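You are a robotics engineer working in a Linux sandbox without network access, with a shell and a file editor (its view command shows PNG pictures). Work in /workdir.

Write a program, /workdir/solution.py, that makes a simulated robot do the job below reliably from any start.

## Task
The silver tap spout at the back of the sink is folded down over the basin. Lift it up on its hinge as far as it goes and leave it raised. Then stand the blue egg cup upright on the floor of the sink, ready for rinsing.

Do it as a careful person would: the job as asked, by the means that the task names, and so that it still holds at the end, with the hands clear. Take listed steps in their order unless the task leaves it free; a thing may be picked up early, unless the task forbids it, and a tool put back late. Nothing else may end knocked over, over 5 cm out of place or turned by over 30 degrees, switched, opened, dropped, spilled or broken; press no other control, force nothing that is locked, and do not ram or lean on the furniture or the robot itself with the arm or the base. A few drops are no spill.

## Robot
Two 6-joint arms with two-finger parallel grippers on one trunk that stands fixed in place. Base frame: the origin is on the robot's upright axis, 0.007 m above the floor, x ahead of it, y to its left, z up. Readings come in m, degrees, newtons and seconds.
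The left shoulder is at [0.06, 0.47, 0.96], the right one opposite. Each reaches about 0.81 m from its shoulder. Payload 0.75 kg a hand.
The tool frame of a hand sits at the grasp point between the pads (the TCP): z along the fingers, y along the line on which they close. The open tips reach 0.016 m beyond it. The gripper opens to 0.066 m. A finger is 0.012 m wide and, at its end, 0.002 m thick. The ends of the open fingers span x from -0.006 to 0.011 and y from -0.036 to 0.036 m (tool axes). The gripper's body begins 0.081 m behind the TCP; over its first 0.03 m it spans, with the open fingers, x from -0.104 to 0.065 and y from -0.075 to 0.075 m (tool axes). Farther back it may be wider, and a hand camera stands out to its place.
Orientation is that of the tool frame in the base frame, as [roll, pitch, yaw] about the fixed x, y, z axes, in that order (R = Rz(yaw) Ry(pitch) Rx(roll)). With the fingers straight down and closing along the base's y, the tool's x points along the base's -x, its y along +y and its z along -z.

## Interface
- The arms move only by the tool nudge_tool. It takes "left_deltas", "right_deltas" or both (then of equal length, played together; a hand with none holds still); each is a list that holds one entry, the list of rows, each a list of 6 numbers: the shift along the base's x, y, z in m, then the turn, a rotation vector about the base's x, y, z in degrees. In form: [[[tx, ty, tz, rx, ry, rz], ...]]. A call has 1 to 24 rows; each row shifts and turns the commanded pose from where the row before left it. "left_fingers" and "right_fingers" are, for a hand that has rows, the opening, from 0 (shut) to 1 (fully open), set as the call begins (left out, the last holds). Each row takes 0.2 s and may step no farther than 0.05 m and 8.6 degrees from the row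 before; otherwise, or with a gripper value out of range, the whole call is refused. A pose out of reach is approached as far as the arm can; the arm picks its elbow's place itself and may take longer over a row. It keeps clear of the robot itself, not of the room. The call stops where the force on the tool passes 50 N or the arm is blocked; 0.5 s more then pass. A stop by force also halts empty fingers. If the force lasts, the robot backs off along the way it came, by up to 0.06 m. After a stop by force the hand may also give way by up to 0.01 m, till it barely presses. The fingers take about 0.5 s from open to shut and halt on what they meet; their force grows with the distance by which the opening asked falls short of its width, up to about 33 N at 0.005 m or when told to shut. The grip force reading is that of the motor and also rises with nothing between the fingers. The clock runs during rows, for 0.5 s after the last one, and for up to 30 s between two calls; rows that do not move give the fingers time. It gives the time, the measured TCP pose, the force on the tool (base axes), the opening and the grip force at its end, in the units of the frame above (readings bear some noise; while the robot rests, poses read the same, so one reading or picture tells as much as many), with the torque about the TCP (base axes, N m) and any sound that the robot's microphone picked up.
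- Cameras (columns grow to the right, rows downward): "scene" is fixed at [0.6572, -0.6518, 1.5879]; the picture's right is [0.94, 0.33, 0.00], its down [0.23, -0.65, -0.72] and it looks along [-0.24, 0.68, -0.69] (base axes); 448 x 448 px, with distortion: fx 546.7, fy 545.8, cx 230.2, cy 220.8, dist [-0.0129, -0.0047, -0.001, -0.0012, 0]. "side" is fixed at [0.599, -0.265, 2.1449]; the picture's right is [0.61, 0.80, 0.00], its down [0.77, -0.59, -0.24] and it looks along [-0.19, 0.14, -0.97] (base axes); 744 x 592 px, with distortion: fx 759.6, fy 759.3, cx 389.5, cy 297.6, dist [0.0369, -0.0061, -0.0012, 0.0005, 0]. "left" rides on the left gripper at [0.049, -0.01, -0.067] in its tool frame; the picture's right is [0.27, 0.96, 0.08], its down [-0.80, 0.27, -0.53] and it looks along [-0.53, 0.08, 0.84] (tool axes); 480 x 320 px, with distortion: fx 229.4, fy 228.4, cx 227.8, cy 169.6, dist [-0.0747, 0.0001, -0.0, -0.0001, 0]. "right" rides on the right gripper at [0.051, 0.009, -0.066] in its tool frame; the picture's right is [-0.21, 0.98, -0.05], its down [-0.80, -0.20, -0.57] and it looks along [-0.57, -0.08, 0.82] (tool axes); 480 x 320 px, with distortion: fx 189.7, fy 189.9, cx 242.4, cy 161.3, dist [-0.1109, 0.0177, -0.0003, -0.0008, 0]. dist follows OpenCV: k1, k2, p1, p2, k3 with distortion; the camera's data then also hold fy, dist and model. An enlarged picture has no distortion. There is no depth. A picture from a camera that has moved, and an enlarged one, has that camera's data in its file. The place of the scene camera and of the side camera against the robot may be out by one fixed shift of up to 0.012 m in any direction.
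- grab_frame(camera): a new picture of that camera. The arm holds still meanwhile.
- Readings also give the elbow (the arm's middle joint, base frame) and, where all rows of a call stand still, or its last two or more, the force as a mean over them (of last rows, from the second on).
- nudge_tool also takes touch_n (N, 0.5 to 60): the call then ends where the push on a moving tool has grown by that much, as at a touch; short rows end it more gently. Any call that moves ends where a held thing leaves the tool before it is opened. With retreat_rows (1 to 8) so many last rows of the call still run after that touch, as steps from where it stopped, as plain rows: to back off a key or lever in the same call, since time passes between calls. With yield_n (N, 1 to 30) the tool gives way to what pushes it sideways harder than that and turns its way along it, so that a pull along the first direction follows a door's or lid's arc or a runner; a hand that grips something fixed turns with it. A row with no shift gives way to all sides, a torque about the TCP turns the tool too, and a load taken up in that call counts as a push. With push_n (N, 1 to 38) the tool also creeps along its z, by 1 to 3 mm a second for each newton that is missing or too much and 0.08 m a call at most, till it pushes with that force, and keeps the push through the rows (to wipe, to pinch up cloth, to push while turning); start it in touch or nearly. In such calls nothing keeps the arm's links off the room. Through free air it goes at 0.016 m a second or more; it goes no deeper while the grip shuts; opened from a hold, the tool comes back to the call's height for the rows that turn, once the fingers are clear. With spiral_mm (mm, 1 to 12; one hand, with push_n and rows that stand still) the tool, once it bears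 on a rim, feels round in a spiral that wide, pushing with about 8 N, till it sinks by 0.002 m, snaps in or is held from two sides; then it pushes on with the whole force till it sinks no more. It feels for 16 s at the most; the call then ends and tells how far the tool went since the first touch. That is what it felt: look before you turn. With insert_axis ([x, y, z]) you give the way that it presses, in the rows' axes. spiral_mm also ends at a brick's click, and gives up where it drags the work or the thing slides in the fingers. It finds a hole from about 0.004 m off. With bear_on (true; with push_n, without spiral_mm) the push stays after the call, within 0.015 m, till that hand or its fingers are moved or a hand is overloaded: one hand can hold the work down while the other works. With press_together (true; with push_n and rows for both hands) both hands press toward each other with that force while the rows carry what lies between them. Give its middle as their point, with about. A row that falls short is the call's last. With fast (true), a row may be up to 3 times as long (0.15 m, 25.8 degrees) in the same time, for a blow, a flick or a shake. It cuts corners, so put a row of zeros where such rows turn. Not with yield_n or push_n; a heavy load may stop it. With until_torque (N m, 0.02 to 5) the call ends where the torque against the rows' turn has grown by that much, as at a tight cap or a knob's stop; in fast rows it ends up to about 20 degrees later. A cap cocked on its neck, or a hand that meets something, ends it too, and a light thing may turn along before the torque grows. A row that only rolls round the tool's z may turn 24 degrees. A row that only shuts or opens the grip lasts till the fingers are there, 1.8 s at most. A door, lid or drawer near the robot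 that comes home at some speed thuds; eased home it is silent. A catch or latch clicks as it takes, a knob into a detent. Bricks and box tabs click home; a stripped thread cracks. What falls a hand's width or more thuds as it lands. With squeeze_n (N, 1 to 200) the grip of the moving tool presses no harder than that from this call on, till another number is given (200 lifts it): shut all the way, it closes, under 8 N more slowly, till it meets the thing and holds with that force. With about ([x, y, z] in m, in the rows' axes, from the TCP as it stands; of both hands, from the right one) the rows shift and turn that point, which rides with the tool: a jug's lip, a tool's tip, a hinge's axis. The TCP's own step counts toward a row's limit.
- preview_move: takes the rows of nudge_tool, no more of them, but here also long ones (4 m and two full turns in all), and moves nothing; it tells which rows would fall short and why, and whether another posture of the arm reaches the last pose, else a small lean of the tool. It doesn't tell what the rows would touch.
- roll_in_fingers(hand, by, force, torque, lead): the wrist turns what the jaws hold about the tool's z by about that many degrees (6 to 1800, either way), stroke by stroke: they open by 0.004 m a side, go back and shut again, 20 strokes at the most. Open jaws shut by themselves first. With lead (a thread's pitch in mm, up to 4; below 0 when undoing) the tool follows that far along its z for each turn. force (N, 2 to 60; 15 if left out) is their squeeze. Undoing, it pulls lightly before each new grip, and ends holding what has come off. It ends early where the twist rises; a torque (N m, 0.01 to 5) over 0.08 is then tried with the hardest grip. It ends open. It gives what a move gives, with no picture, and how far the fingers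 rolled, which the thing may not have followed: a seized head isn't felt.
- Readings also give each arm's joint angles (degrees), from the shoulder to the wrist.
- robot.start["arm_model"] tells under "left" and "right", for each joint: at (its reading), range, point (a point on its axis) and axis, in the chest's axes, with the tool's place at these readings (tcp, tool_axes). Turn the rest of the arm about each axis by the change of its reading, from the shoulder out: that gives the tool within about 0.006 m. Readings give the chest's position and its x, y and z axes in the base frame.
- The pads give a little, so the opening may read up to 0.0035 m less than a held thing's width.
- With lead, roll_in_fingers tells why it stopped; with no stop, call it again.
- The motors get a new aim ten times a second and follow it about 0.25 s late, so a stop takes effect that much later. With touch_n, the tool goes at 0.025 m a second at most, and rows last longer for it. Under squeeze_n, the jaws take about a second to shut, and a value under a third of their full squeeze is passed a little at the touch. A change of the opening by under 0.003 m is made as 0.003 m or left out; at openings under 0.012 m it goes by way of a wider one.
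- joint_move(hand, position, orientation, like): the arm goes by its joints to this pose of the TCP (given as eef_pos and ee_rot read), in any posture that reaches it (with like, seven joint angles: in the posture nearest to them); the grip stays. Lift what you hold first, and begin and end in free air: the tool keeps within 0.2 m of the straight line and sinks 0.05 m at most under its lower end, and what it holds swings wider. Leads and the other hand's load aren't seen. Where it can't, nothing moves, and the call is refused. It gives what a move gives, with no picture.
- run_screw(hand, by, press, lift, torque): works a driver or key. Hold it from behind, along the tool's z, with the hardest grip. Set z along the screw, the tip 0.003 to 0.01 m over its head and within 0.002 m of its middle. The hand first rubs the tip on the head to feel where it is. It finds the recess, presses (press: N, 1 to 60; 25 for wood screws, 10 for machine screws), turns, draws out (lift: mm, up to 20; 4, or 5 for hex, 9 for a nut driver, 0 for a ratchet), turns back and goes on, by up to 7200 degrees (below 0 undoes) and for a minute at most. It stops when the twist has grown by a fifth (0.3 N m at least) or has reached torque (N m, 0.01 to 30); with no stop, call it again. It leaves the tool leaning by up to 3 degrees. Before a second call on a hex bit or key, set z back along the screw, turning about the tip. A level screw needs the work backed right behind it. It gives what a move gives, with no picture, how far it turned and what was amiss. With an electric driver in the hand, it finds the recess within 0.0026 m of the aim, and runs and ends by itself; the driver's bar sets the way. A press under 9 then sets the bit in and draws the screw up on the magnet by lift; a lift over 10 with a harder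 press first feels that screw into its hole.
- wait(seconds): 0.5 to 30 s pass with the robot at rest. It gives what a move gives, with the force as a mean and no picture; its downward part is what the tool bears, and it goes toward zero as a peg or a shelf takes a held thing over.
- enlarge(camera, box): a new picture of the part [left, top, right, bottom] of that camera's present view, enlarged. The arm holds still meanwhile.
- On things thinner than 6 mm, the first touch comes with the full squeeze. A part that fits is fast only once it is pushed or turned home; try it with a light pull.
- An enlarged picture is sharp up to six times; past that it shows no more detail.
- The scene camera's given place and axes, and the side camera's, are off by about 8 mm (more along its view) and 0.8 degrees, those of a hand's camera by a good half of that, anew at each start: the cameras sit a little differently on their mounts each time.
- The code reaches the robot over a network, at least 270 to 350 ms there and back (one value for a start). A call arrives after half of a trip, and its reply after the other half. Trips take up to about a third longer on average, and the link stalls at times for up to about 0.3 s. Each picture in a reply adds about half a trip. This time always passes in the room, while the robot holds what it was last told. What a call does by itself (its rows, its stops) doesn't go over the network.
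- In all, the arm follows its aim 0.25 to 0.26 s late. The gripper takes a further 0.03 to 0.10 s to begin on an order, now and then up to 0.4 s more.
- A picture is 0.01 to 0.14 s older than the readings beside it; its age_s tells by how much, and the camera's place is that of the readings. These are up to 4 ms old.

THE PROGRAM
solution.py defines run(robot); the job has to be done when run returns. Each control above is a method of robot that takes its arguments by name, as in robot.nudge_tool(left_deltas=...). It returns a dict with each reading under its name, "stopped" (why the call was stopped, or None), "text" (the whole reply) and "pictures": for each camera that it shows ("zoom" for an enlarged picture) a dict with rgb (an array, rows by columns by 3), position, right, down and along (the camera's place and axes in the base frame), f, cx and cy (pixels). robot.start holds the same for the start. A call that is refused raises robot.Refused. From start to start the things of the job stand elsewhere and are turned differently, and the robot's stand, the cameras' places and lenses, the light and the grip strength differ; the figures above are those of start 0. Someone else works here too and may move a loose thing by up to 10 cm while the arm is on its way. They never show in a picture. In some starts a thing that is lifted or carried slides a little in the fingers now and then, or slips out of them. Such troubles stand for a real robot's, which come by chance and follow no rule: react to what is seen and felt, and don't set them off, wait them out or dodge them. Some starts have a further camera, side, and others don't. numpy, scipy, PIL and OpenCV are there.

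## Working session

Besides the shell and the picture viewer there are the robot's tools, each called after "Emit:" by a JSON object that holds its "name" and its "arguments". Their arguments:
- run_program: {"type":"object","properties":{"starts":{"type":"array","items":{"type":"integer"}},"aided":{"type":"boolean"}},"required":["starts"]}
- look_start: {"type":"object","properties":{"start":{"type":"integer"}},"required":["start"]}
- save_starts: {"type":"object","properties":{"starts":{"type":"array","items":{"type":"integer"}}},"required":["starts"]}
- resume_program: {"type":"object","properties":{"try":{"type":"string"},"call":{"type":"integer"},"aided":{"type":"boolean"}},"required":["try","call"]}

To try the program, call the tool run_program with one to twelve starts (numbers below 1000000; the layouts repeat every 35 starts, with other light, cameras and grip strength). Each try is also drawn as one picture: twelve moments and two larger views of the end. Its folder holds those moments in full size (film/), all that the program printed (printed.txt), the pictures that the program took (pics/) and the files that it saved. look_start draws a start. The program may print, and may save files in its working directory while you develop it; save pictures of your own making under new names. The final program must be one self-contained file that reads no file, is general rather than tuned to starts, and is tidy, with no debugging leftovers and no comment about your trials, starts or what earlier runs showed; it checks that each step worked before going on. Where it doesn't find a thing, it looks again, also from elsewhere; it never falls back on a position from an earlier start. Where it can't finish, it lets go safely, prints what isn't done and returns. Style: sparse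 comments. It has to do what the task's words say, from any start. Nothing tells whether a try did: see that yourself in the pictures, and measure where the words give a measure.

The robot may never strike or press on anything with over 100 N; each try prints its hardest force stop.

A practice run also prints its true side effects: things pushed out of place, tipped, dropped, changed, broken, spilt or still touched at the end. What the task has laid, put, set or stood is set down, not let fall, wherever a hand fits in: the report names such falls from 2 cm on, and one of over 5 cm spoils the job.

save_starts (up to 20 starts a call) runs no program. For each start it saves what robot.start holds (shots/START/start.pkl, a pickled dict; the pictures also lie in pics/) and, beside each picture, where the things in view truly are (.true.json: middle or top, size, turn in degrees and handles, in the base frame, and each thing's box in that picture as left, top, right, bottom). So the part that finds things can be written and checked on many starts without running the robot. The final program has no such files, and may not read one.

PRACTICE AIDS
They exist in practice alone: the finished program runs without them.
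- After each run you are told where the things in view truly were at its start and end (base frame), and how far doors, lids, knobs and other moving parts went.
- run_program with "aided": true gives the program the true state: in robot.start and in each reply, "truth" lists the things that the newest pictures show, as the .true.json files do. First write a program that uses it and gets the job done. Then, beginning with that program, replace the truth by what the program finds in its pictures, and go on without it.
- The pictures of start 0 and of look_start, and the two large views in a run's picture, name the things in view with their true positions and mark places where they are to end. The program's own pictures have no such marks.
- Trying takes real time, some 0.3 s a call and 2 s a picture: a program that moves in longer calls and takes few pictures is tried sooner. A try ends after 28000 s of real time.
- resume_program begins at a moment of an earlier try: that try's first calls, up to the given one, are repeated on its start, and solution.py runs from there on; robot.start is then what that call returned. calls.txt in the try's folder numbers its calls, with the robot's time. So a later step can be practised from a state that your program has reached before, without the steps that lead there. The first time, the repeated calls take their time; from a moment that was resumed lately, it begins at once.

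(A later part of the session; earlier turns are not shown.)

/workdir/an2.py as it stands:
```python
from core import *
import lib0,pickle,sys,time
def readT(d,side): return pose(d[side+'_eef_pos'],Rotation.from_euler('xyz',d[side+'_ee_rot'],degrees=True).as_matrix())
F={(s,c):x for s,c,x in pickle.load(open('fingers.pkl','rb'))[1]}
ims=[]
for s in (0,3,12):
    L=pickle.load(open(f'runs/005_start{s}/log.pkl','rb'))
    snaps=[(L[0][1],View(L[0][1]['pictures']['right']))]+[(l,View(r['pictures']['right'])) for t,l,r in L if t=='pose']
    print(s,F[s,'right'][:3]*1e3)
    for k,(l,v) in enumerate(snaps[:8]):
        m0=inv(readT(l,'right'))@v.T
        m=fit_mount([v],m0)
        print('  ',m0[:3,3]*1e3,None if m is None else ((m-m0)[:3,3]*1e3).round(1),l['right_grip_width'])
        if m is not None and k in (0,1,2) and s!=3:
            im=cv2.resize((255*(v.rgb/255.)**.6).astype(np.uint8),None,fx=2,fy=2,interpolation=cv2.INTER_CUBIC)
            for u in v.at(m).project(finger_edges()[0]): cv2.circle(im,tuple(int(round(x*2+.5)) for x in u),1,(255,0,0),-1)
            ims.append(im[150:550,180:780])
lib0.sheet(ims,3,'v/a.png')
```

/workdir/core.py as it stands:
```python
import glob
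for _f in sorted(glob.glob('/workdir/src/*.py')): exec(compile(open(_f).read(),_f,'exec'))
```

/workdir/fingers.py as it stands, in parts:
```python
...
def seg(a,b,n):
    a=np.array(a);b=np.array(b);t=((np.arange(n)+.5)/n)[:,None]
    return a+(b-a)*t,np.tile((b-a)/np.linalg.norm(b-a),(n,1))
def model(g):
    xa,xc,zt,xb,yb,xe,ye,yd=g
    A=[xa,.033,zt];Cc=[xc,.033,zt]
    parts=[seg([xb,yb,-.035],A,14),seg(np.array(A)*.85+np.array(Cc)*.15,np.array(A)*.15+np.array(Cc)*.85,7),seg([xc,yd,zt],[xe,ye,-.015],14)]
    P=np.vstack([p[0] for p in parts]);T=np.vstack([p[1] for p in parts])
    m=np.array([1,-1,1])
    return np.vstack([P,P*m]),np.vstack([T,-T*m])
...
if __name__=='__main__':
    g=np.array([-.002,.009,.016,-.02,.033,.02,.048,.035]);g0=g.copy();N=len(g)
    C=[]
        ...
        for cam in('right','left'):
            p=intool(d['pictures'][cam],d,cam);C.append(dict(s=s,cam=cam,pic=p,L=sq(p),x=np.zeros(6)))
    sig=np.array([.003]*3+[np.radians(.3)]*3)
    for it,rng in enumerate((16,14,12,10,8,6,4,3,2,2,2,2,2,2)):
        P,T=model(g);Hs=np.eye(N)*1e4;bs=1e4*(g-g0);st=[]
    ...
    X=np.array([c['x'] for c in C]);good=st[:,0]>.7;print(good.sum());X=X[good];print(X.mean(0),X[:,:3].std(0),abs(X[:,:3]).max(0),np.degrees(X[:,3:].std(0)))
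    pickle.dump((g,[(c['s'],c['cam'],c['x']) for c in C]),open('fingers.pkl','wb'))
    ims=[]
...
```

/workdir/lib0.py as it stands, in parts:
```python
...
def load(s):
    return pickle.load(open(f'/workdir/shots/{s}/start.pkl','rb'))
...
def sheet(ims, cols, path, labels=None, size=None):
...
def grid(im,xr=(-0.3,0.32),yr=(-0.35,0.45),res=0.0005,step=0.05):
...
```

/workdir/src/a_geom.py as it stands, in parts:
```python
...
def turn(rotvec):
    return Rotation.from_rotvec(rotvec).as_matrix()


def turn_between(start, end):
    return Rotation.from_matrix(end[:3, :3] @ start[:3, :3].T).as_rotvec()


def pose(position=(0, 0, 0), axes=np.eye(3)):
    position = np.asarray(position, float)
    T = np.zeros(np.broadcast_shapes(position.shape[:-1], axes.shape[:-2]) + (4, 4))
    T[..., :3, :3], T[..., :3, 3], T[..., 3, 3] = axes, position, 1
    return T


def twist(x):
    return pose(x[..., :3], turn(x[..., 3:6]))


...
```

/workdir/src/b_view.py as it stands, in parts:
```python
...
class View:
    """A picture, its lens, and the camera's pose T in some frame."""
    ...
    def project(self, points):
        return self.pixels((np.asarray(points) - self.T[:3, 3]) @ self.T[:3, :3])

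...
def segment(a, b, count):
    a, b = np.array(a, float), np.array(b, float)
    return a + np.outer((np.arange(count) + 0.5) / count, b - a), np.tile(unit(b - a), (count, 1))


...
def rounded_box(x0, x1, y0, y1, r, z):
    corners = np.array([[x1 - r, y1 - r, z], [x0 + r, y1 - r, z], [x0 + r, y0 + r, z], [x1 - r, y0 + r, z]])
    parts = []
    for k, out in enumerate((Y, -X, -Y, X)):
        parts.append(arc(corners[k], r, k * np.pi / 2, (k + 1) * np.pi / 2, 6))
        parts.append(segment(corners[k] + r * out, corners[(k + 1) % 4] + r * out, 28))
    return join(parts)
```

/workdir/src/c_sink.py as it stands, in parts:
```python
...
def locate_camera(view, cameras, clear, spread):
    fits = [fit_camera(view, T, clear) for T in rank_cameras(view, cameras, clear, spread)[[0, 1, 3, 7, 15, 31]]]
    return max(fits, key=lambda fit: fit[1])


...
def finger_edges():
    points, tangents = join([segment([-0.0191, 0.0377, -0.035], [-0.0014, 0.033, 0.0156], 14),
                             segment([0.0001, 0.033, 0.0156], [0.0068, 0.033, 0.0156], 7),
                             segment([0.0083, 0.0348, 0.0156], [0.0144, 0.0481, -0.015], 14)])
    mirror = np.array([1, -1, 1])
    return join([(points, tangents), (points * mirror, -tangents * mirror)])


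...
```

View /workdir/v/a.png

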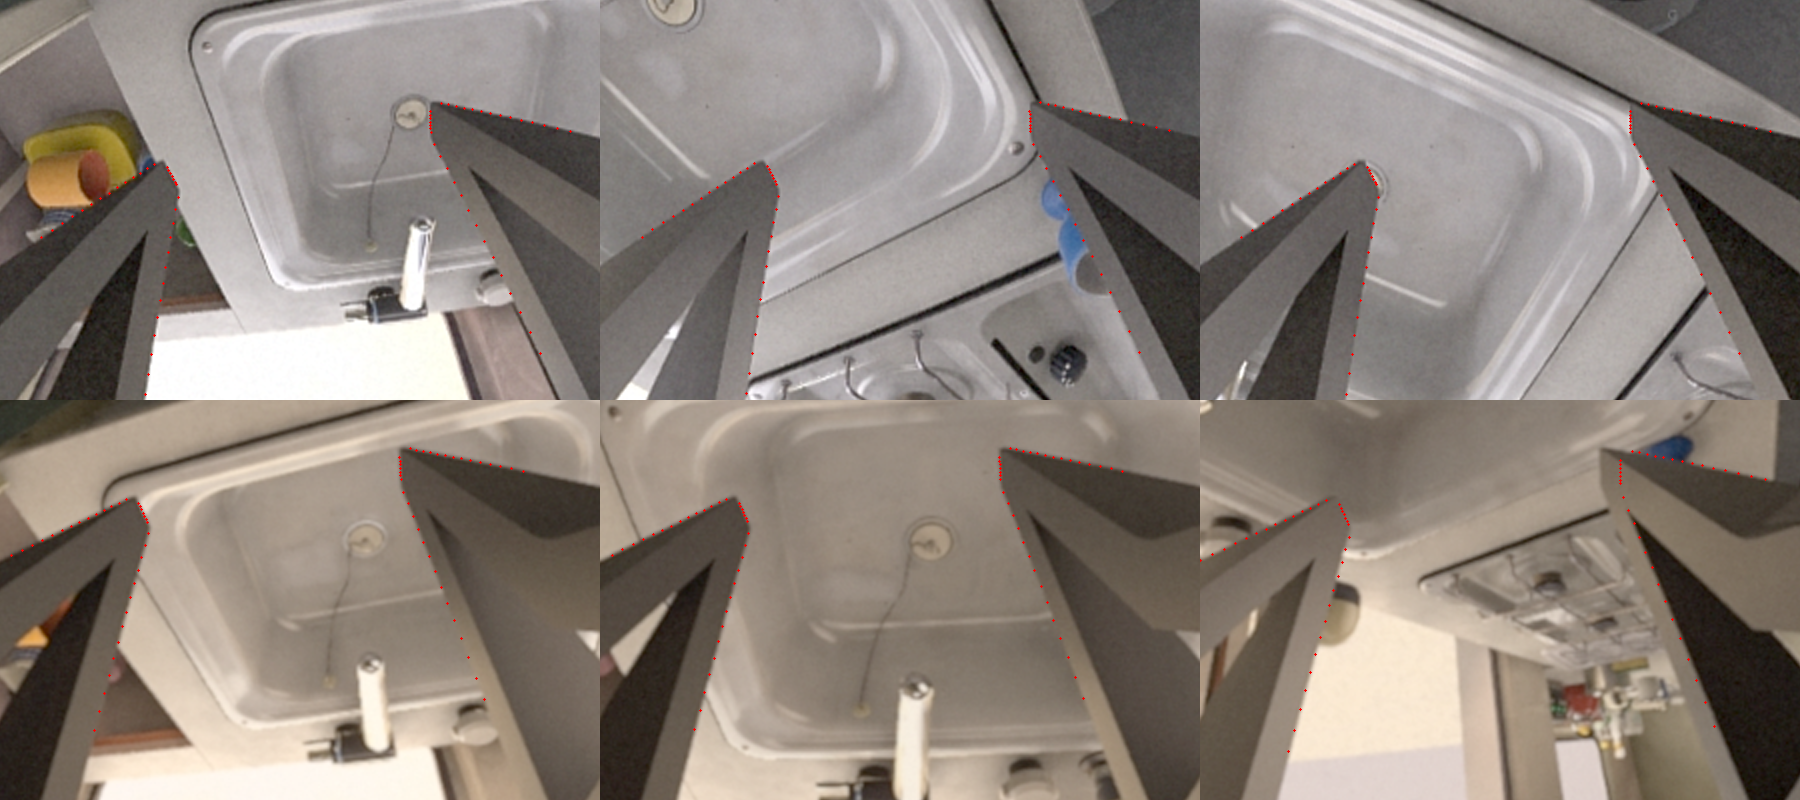

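```bash
cd /workdir; python3 - <<'E'
import re
s=open('fingers.py').read()
s=s.replace("xa,xc,zt,xb,yb,xe,ye,yd=g","xa,xc,zt,xb,yb,xe,ye,yd,hx,hy,hz,fx,fy,nx,ny=g")
s=s.replace("seg([xc,yd,zt],[xe,ye,-.015],14)]","seg([xc,yd,zt],[xe,ye,-.015],14),seg([fx,fy,-.035],[hx,hy,hz],10),seg([hx,hy,hz],[nx,ny,-.02],7)]")
s=s.replace("g=np.array([-.002,.009,.016,-.02,.033,.02,.048,.035])","g=np.array([-0.0014,0.0083,0.0156,-0.0191,0.0377,0.0144,0.0481,0.0348,-.001,.0345,0.0,-.013,.0377,0.0,.036])")
s=s.replace("x=np.zeros(6)))","x=X0[s,cam]))").replace("    C=[]\n","    C=[];X0={(s,c):x for s,c,x in pickle.load(open('fingers.pkl','rb'))[1]}\n")
s=s.replace("(16,14,12,10,8,6,4,3,2,2,2,2,2,2)","(5,5,5,5,4,4,4,3,3,2,2,2,2)").replace("open('fingers.pkl','wb')","open('fingers2.pkl','wb')")
open('fingers2.py','w').write(s)
E
python3 fingers2.py | tail -6
python3 -c "
from lib0 import *
ims=[]
for s in (0,3,12):
    L=pickle.load(open(f'runs/005_start{s}/log.pkl','rb'))
    for t,l,r in L:
        if t in('scene_cup','side_cup','scene_tap'): ims.append(r['pictures']['zoom']['rgb'])
sheet(ims,5,'v/b.png',size=(360,360))
"
```

```text
2 [-0.0013  0.0084  0.0152 -0.0189  0.0377  0.0145  0.0479  0.0347  0.0023  0.0348 -0.0022 -0.0093  0.038   0.0052  0.0368] [0.897  0.1201] 0.6762582616800982 0.3076923076923077
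2 [-0.0013  0.0084  0.0152 -0.0189  0.0377  0.0144  0.048   0.0347  0.0023  0.0348 -0.0022 -0.0094  0.038   0.0052  0.0368] [0.8958 0.1085] 0.45255859776911783 0.3076923076923077
2 [-0.0013  0.0084  0.0153 -0.019   0.0377  0.0144  0.0481  0.0348  0.0023  0.0348 -0.0021 -0.0094  0.038   0.0052  0.0368] [0.8937 0.1121] 0.36628336887613805 0.3076923076923077
2 [-0.0013  0.0083  0.0153 -0.019   0.0377  0.0144  0.0481  0.0349  0.0023  0.0349 -0.0021 -0.0094  0.0381  0.0052  0.0368] [0.8982 0.1162] 0.33308175931541406 0.3173076923076923
76
[-0.0001 -0.0005  0.0001 -0.0005  0.      0.0003] [0.0035 0.0025 0.0048] [0.0091 0.0071 0.0122] [0.181  0.1335 0.1969]
```

View /workdir/v/a.png

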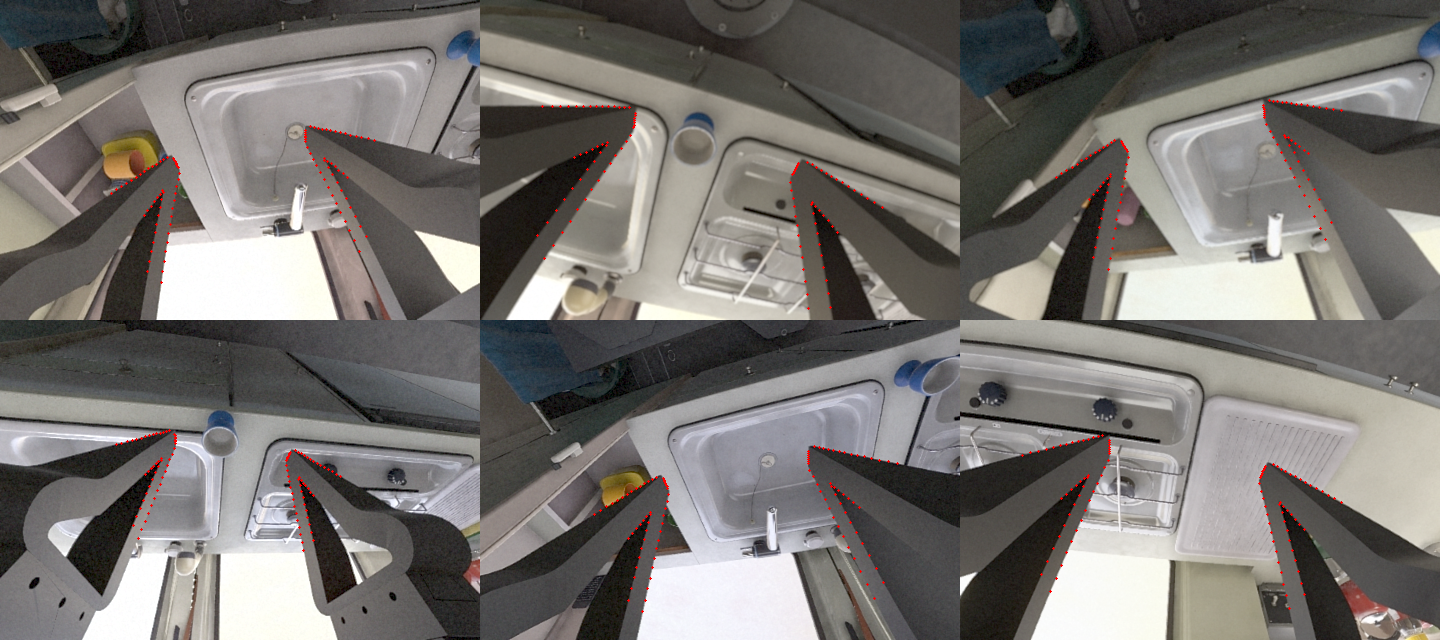

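View /workdir/v/b.png

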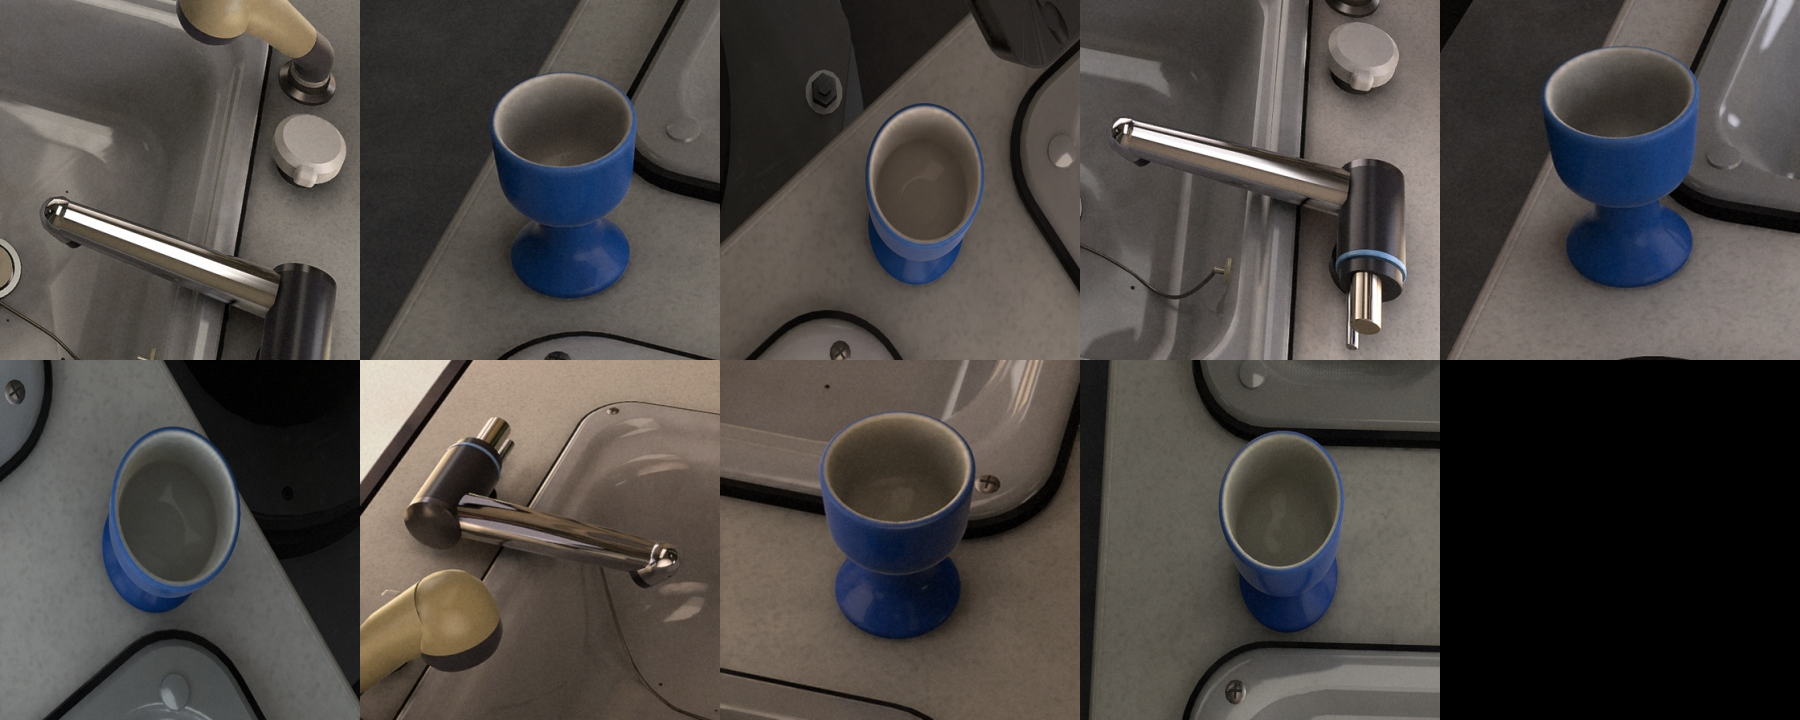

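```bash
cd /workdir; python3 - <<'E'
s=open('src/c_sink.py').read()
s=s.replace("""segment([0.0083, 0.0348, 0.0156], [0.0144, 0.0481, -0.015], 14)])""","""segment([0.0083, 0.0348, 0.0154], [0.0144, 0.0481, -0.015], 14),
                             segment([-0.0094, 0.0380, -0.035], [0.0023, 0.0348, -0.0021], 10),
                             segment([0.0023, 0.0348, -0.0021], [0.0052, 0.0368, -0.020], 7)])""").replace("0.0156","0.0154")
open('src/c_sink.py','w').write(s)
E
python3 an2.py | cut -c33-60 | tr '\n' ' '
cat > an3.py <<'E'
from core import *
import lib0,pickle,sys,time
poses=np.load('poses.npy')
def cal(s,cam):
    v=View(lib0.load(s)['pictures'][cam]);S=pose(poses[s,:3],turn(Z*poses[s,3]))
    a=np.arange(-2,2.1,.5)*DEG
    T,n,I=locate_camera(v,inv(S)@v.T@twist(grid([0],[0],[0],a,a,[0])),np.ones(v.shade.shape,bool),3)
    return v.at(T)
def ball(im,v,p,r,c=(255,0,0),k=1):
    p=np.array(p);u=(v.project(p)+.5)*k-.5;d=((p-v.T[:3,3])@v.T[:3,2]);cv2.circle(im,tuple(int(round(x*16)) for x in u),int(r*v.focal[0]/d*16*k),c,1,cv2.LINE_AA,4)
def line(im,v,a,b,c=(255,0,0),k=1):
    u=(v.project(np.linspace(a,b,20))+.5)*k-.5;cv2.polylines(im,[np.rint(u).astype(np.int32)],False,c,1,cv2.LINE_AA)
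g=lambda i:(255*(i/255.)**.6).astype(np.uint8)
if __name__=='__main__':
  ims=[]
  for run,s,cam in (('004',5,'scene'),('005',3,'scene'),('005',12,'scene'),('005',3,'side')):
    L=pickle.load(open(f'runs/{run}_start{s}/log.pkl','rb'))
    v=View([r for t,l,r in L if t==cam+'_tap'][0]['pictures']['zoom']).at(cal(s,cam).T);im=g(v.rgb)
    ball(im,v,[.067,-.0314,.141],.0115);ball(im,v,[.13,-.0314,.141],.0135);ball(im,v,[.19,-.0314,.141],.016)
    ball(im,v,[.217,-.02,.141],.021,(0,255,0));ball(im,v,[.217,-.09,.141],.021,(0,255,0));ball(im,v,[.135,.133,.215],.032,(0,255,0))
    ims.append(cv2.resize(im,(448,448)))
  for s,cam in ((10,'scene'),(5,'scene'),(31,'scene'),(4,'side')):
    v=cal(s,cam);im=g(v.rgb)
    for x in (-.218,-.198): line(im,v,[x,-.28,.116],[x,-.28,.6])
    line(im,v,[-.218,-.28,.116],[-.218,.8,.116]);line(im,v,[.285,-.28,.116],[.285,.8,.116]);line(im,v,[.285,-.28,.116],[-.218,-.28,.116])
    ball(im,v,[-.235,-.32,.24],.02,(0,255,0))
    for b in (rounded_box(-.146,.146,-.172,.164,.055,.105),rounded_box(-.11,.11,-.135,.135,.03,0)):
        for u in v.project(b[0][::2]): cv2.circle(im,tuple(int(round(x)) for x in u),1,(255,255,0),-1)
    ims.append(im[:448,-448:] if cam=='scene' else im[:448,200:648])
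  lib0.sheet(ims,4,'v/a.png')
E
python3 an3.py
```

```text
 [ 0.8 -1.6  3. ] 0.0661 [ 0.9 -1.8  2.6] 0.0661 [ 1.  -1.4  3.3] 0.0661 [ 1.1 -1.4  3.1] 0.0661 [ 0.8 -1.7  3.1] 0.0661 [ 0.7 -1.4  3. ] 0.0661 [ 1.  -1.2  3.3] 0.0661 [ 1.1 -1.3  3.1] 0.0661  [-0.5 -1.5  1.5] 0.066 [-0.6 -1.4  1.2] 0.066 [-0.7 -1.1  1.4] 0.066 [-0.5 -1.5  1.7] 0.066 [-0.6 -1.7  1.4] 0.066 [-0.4 -1.6  1.7] 0.066 [-0.6 -1.6  1.2] 0.066 [-0.5 -1.5  1.3] 0.066  [ 1.7 -1.9 -4. ] 0.066 [ 1.4 -2.2 -4.4] 0.066 [ 1.7 -2.4 -4.1] 0.066 [ 1.3 -2.2 -3.9] 0.066 [ 1.6 -2.2 -4.6] 0.066 [ 1.2 -2.2 -4. ] 0.066 [ 1.7 -1.6 -3.6] 0.066 [ 1.5 -2.  -4.4] 0.066 
```

View /workdir/v/a.png

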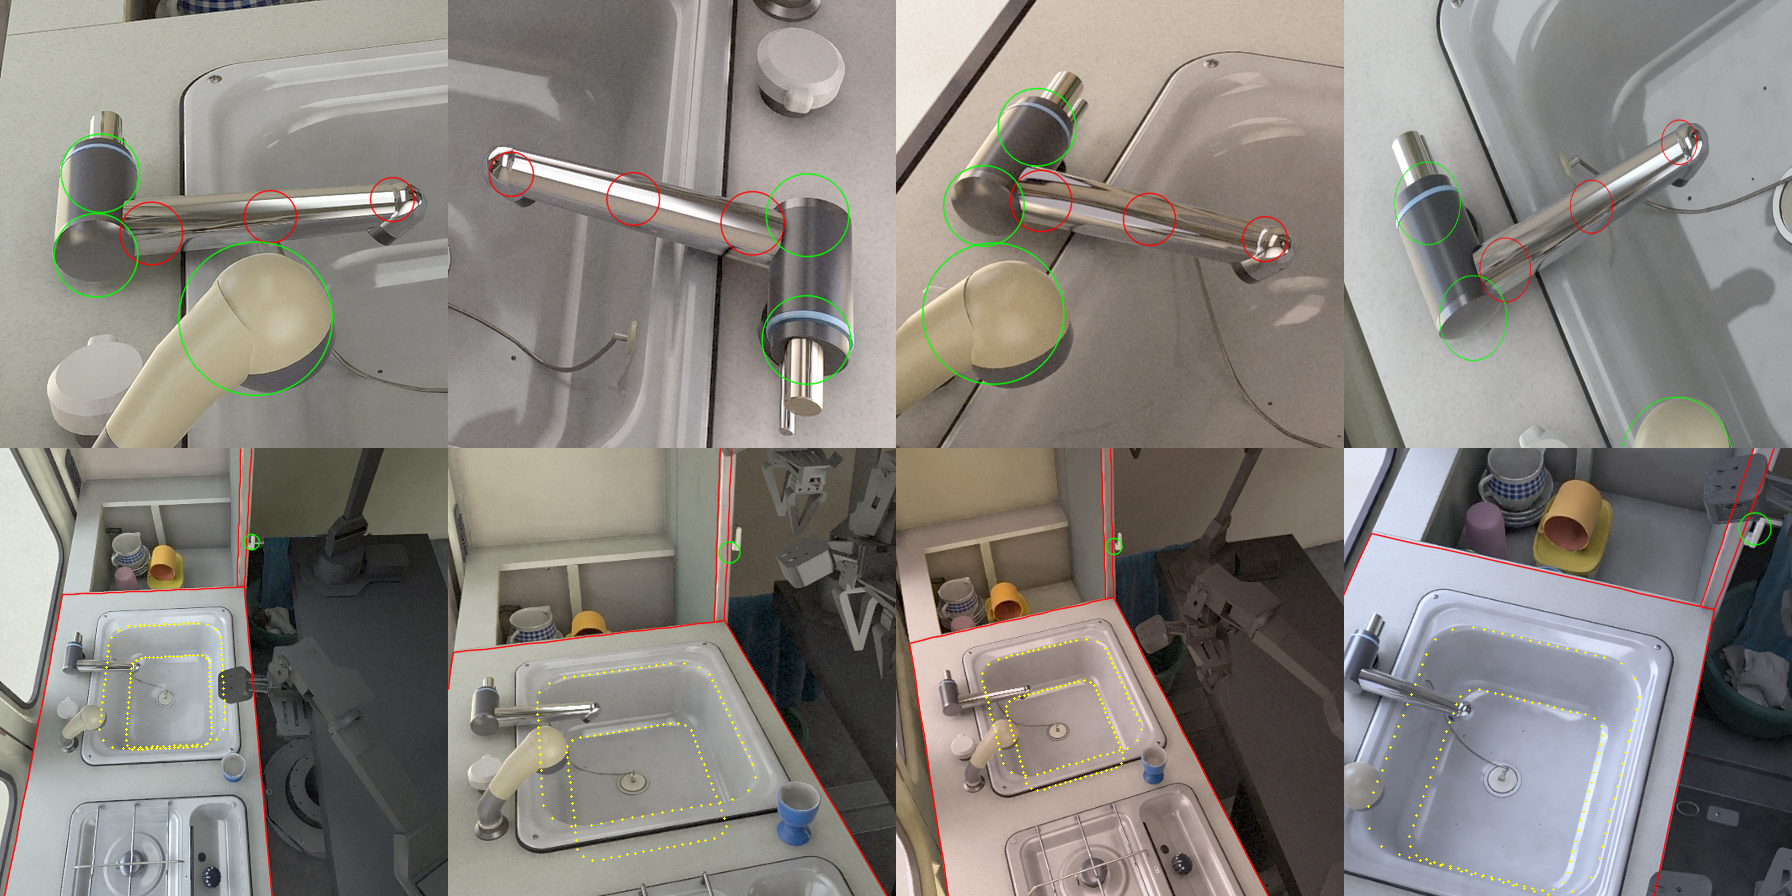

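```bash
cd /workdir
cat > an4.py <<'E'
from core import *
import lib0,pickle
O=pickle.load(open('an1.pkl','rb'))
for D in O:
    rows=[]
    for d in D:
        cam=d['Tr']@d['mount'];sd=np.sqrt(np.diag(inv(d['I'])))
        if cam[2,2]<-.8 and d['n']>70:
            rows.append([d['n'],*((d['Tt']-d['Tr'])[:3,3]*1e3),*(d['Tr'][:3,:3].T@turn_between(d['Tr'],d['Tt'])/DEG),*(turn_between(d['Tr'],d['Tt'])/DEG)])
    rows=np.array(rows);print(len(rows),rows.mean(0).round(1),rows.std(0).round(1))
for j in range(6):
  for sg in(-1,1):
    out=[]
    for D in O:
        A=np.array([[ (d['qc']-d['qm'])[j]/DEG,np.hypot(*(d['Tr'][:2,3]-.1*d['Tr'][:2,2]-[.06,-.47]))] for d in D[1:] if (d['qm']-d['qprev'])[j]*sg>2*DEG])
        c=np.polyfit(A[:,1]-.5,A[:,0],1);out.append(f'{c[1]:.2f} slope {c[0]:.1f} sd {np.std(A[:,0]-np.polyval(c,A[:,1]-.5)):.2f}')
    print(j,sg,out)
E
python3 an1.py | grep mount; python3 an4.py
```

```text
0 mount [ 1.0004 -1.6402  3.0138] single [0.0191 0.0436 0.144 ]
3 mount [-0.4731 -1.2972  1.4159] single [0.0267 0.0562 0.0841]
12 mount [ 1.517  -2.6261 -4.5644] single [0.0585 0.1286 0.2901]
7 [92.9 -1.   1.8  0.5  2.4 -1.5 -2.3 -0.1 -2.5  2.6] [12.9  1.1  2.3  1.3  0.9  0.5  0.7  0.8  0.5  0.5]
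5 [92.2 -2.  -4.7  0.9  1.  -0.9 -2.2 -0.6 -1.3  2.4] [19.9  3.4  2.2  1.4  0.5  1.4  0.2  0.5  1.2  0.2]
3 [79.  -2.4 -3.8  2.7 -1.3 -1.  -1.5  2.   0.7  1.4] [5.7 0.6 0.8 2.6 0.9 0.9 0.2 0.2 0.5 0.2]
0 -1 ['-0.09 slope -1.4 sd 0.20', '-0.16 slope -3.8 sd 0.21', '-0.04 slope -4.2 sd 0.15']
0 1 ['0.04 slope -2.5 sd 0.20', '0.32 slope 1.0 sd 0.16', '0.40 slope 1.6 sd 0.24']
1 -1 ['-1.74 slope -4.6 sd 0.13', '-2.01 slope -6.1 sd 0.16', '-2.28 slope -8.0 sd 0.19']
1 1 ['0.61 slope -1.7 sd 0.16', '0.08 slope -7.0 sd 0.50', '0.53 slope 3.8 sd 0.33']
2 -1 ['-1.40 slope -3.0 sd 0.28', '-0.32 slope 8.2 sd 0.78', '-0.91 slope -16.1 sd 0.55']
2 1 ['-0.48 slope -4.2 sd 0.17', '0.11 slope -2.4 sd 0.29', '0.74 slope 2.4 sd 0.48']
3 -1 ['-0.49 slope -2.1 sd 0.31', '-0.32 slope 4.0 sd 0.28', '-0.70 slope -1.6 sd 0.27']
3 1 ['-0.04 slope 2.7 sd 0.33', '-0.45 slope 4.3 sd 0.36', '-0.47 slope 6.9 sd 0.35']
4 -1 ['0.36 slope 5.7 sd 0.23', '-0.65 slope -0.5 sd 0.49', '-0.02 slope 8.7 sd 0.59']
4 1 ['0.53 slope 2.0 sd 0.25', '0.32 slope 4.2 sd 0.51', '0.22 slope 6.2 sd 0.63']
5 -1 ['-0.15 slope -2.1 sd 0.23', '0.28 slope -0.9 sd 0.29', '-0.04 slope -6.4 sd 0.25']
5 1 ['0.08 slope -2.5 sd 0.21', '0.28 slope -2.8 sd 0.25', '0.43 slope -1.6 sd 0.17']
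```

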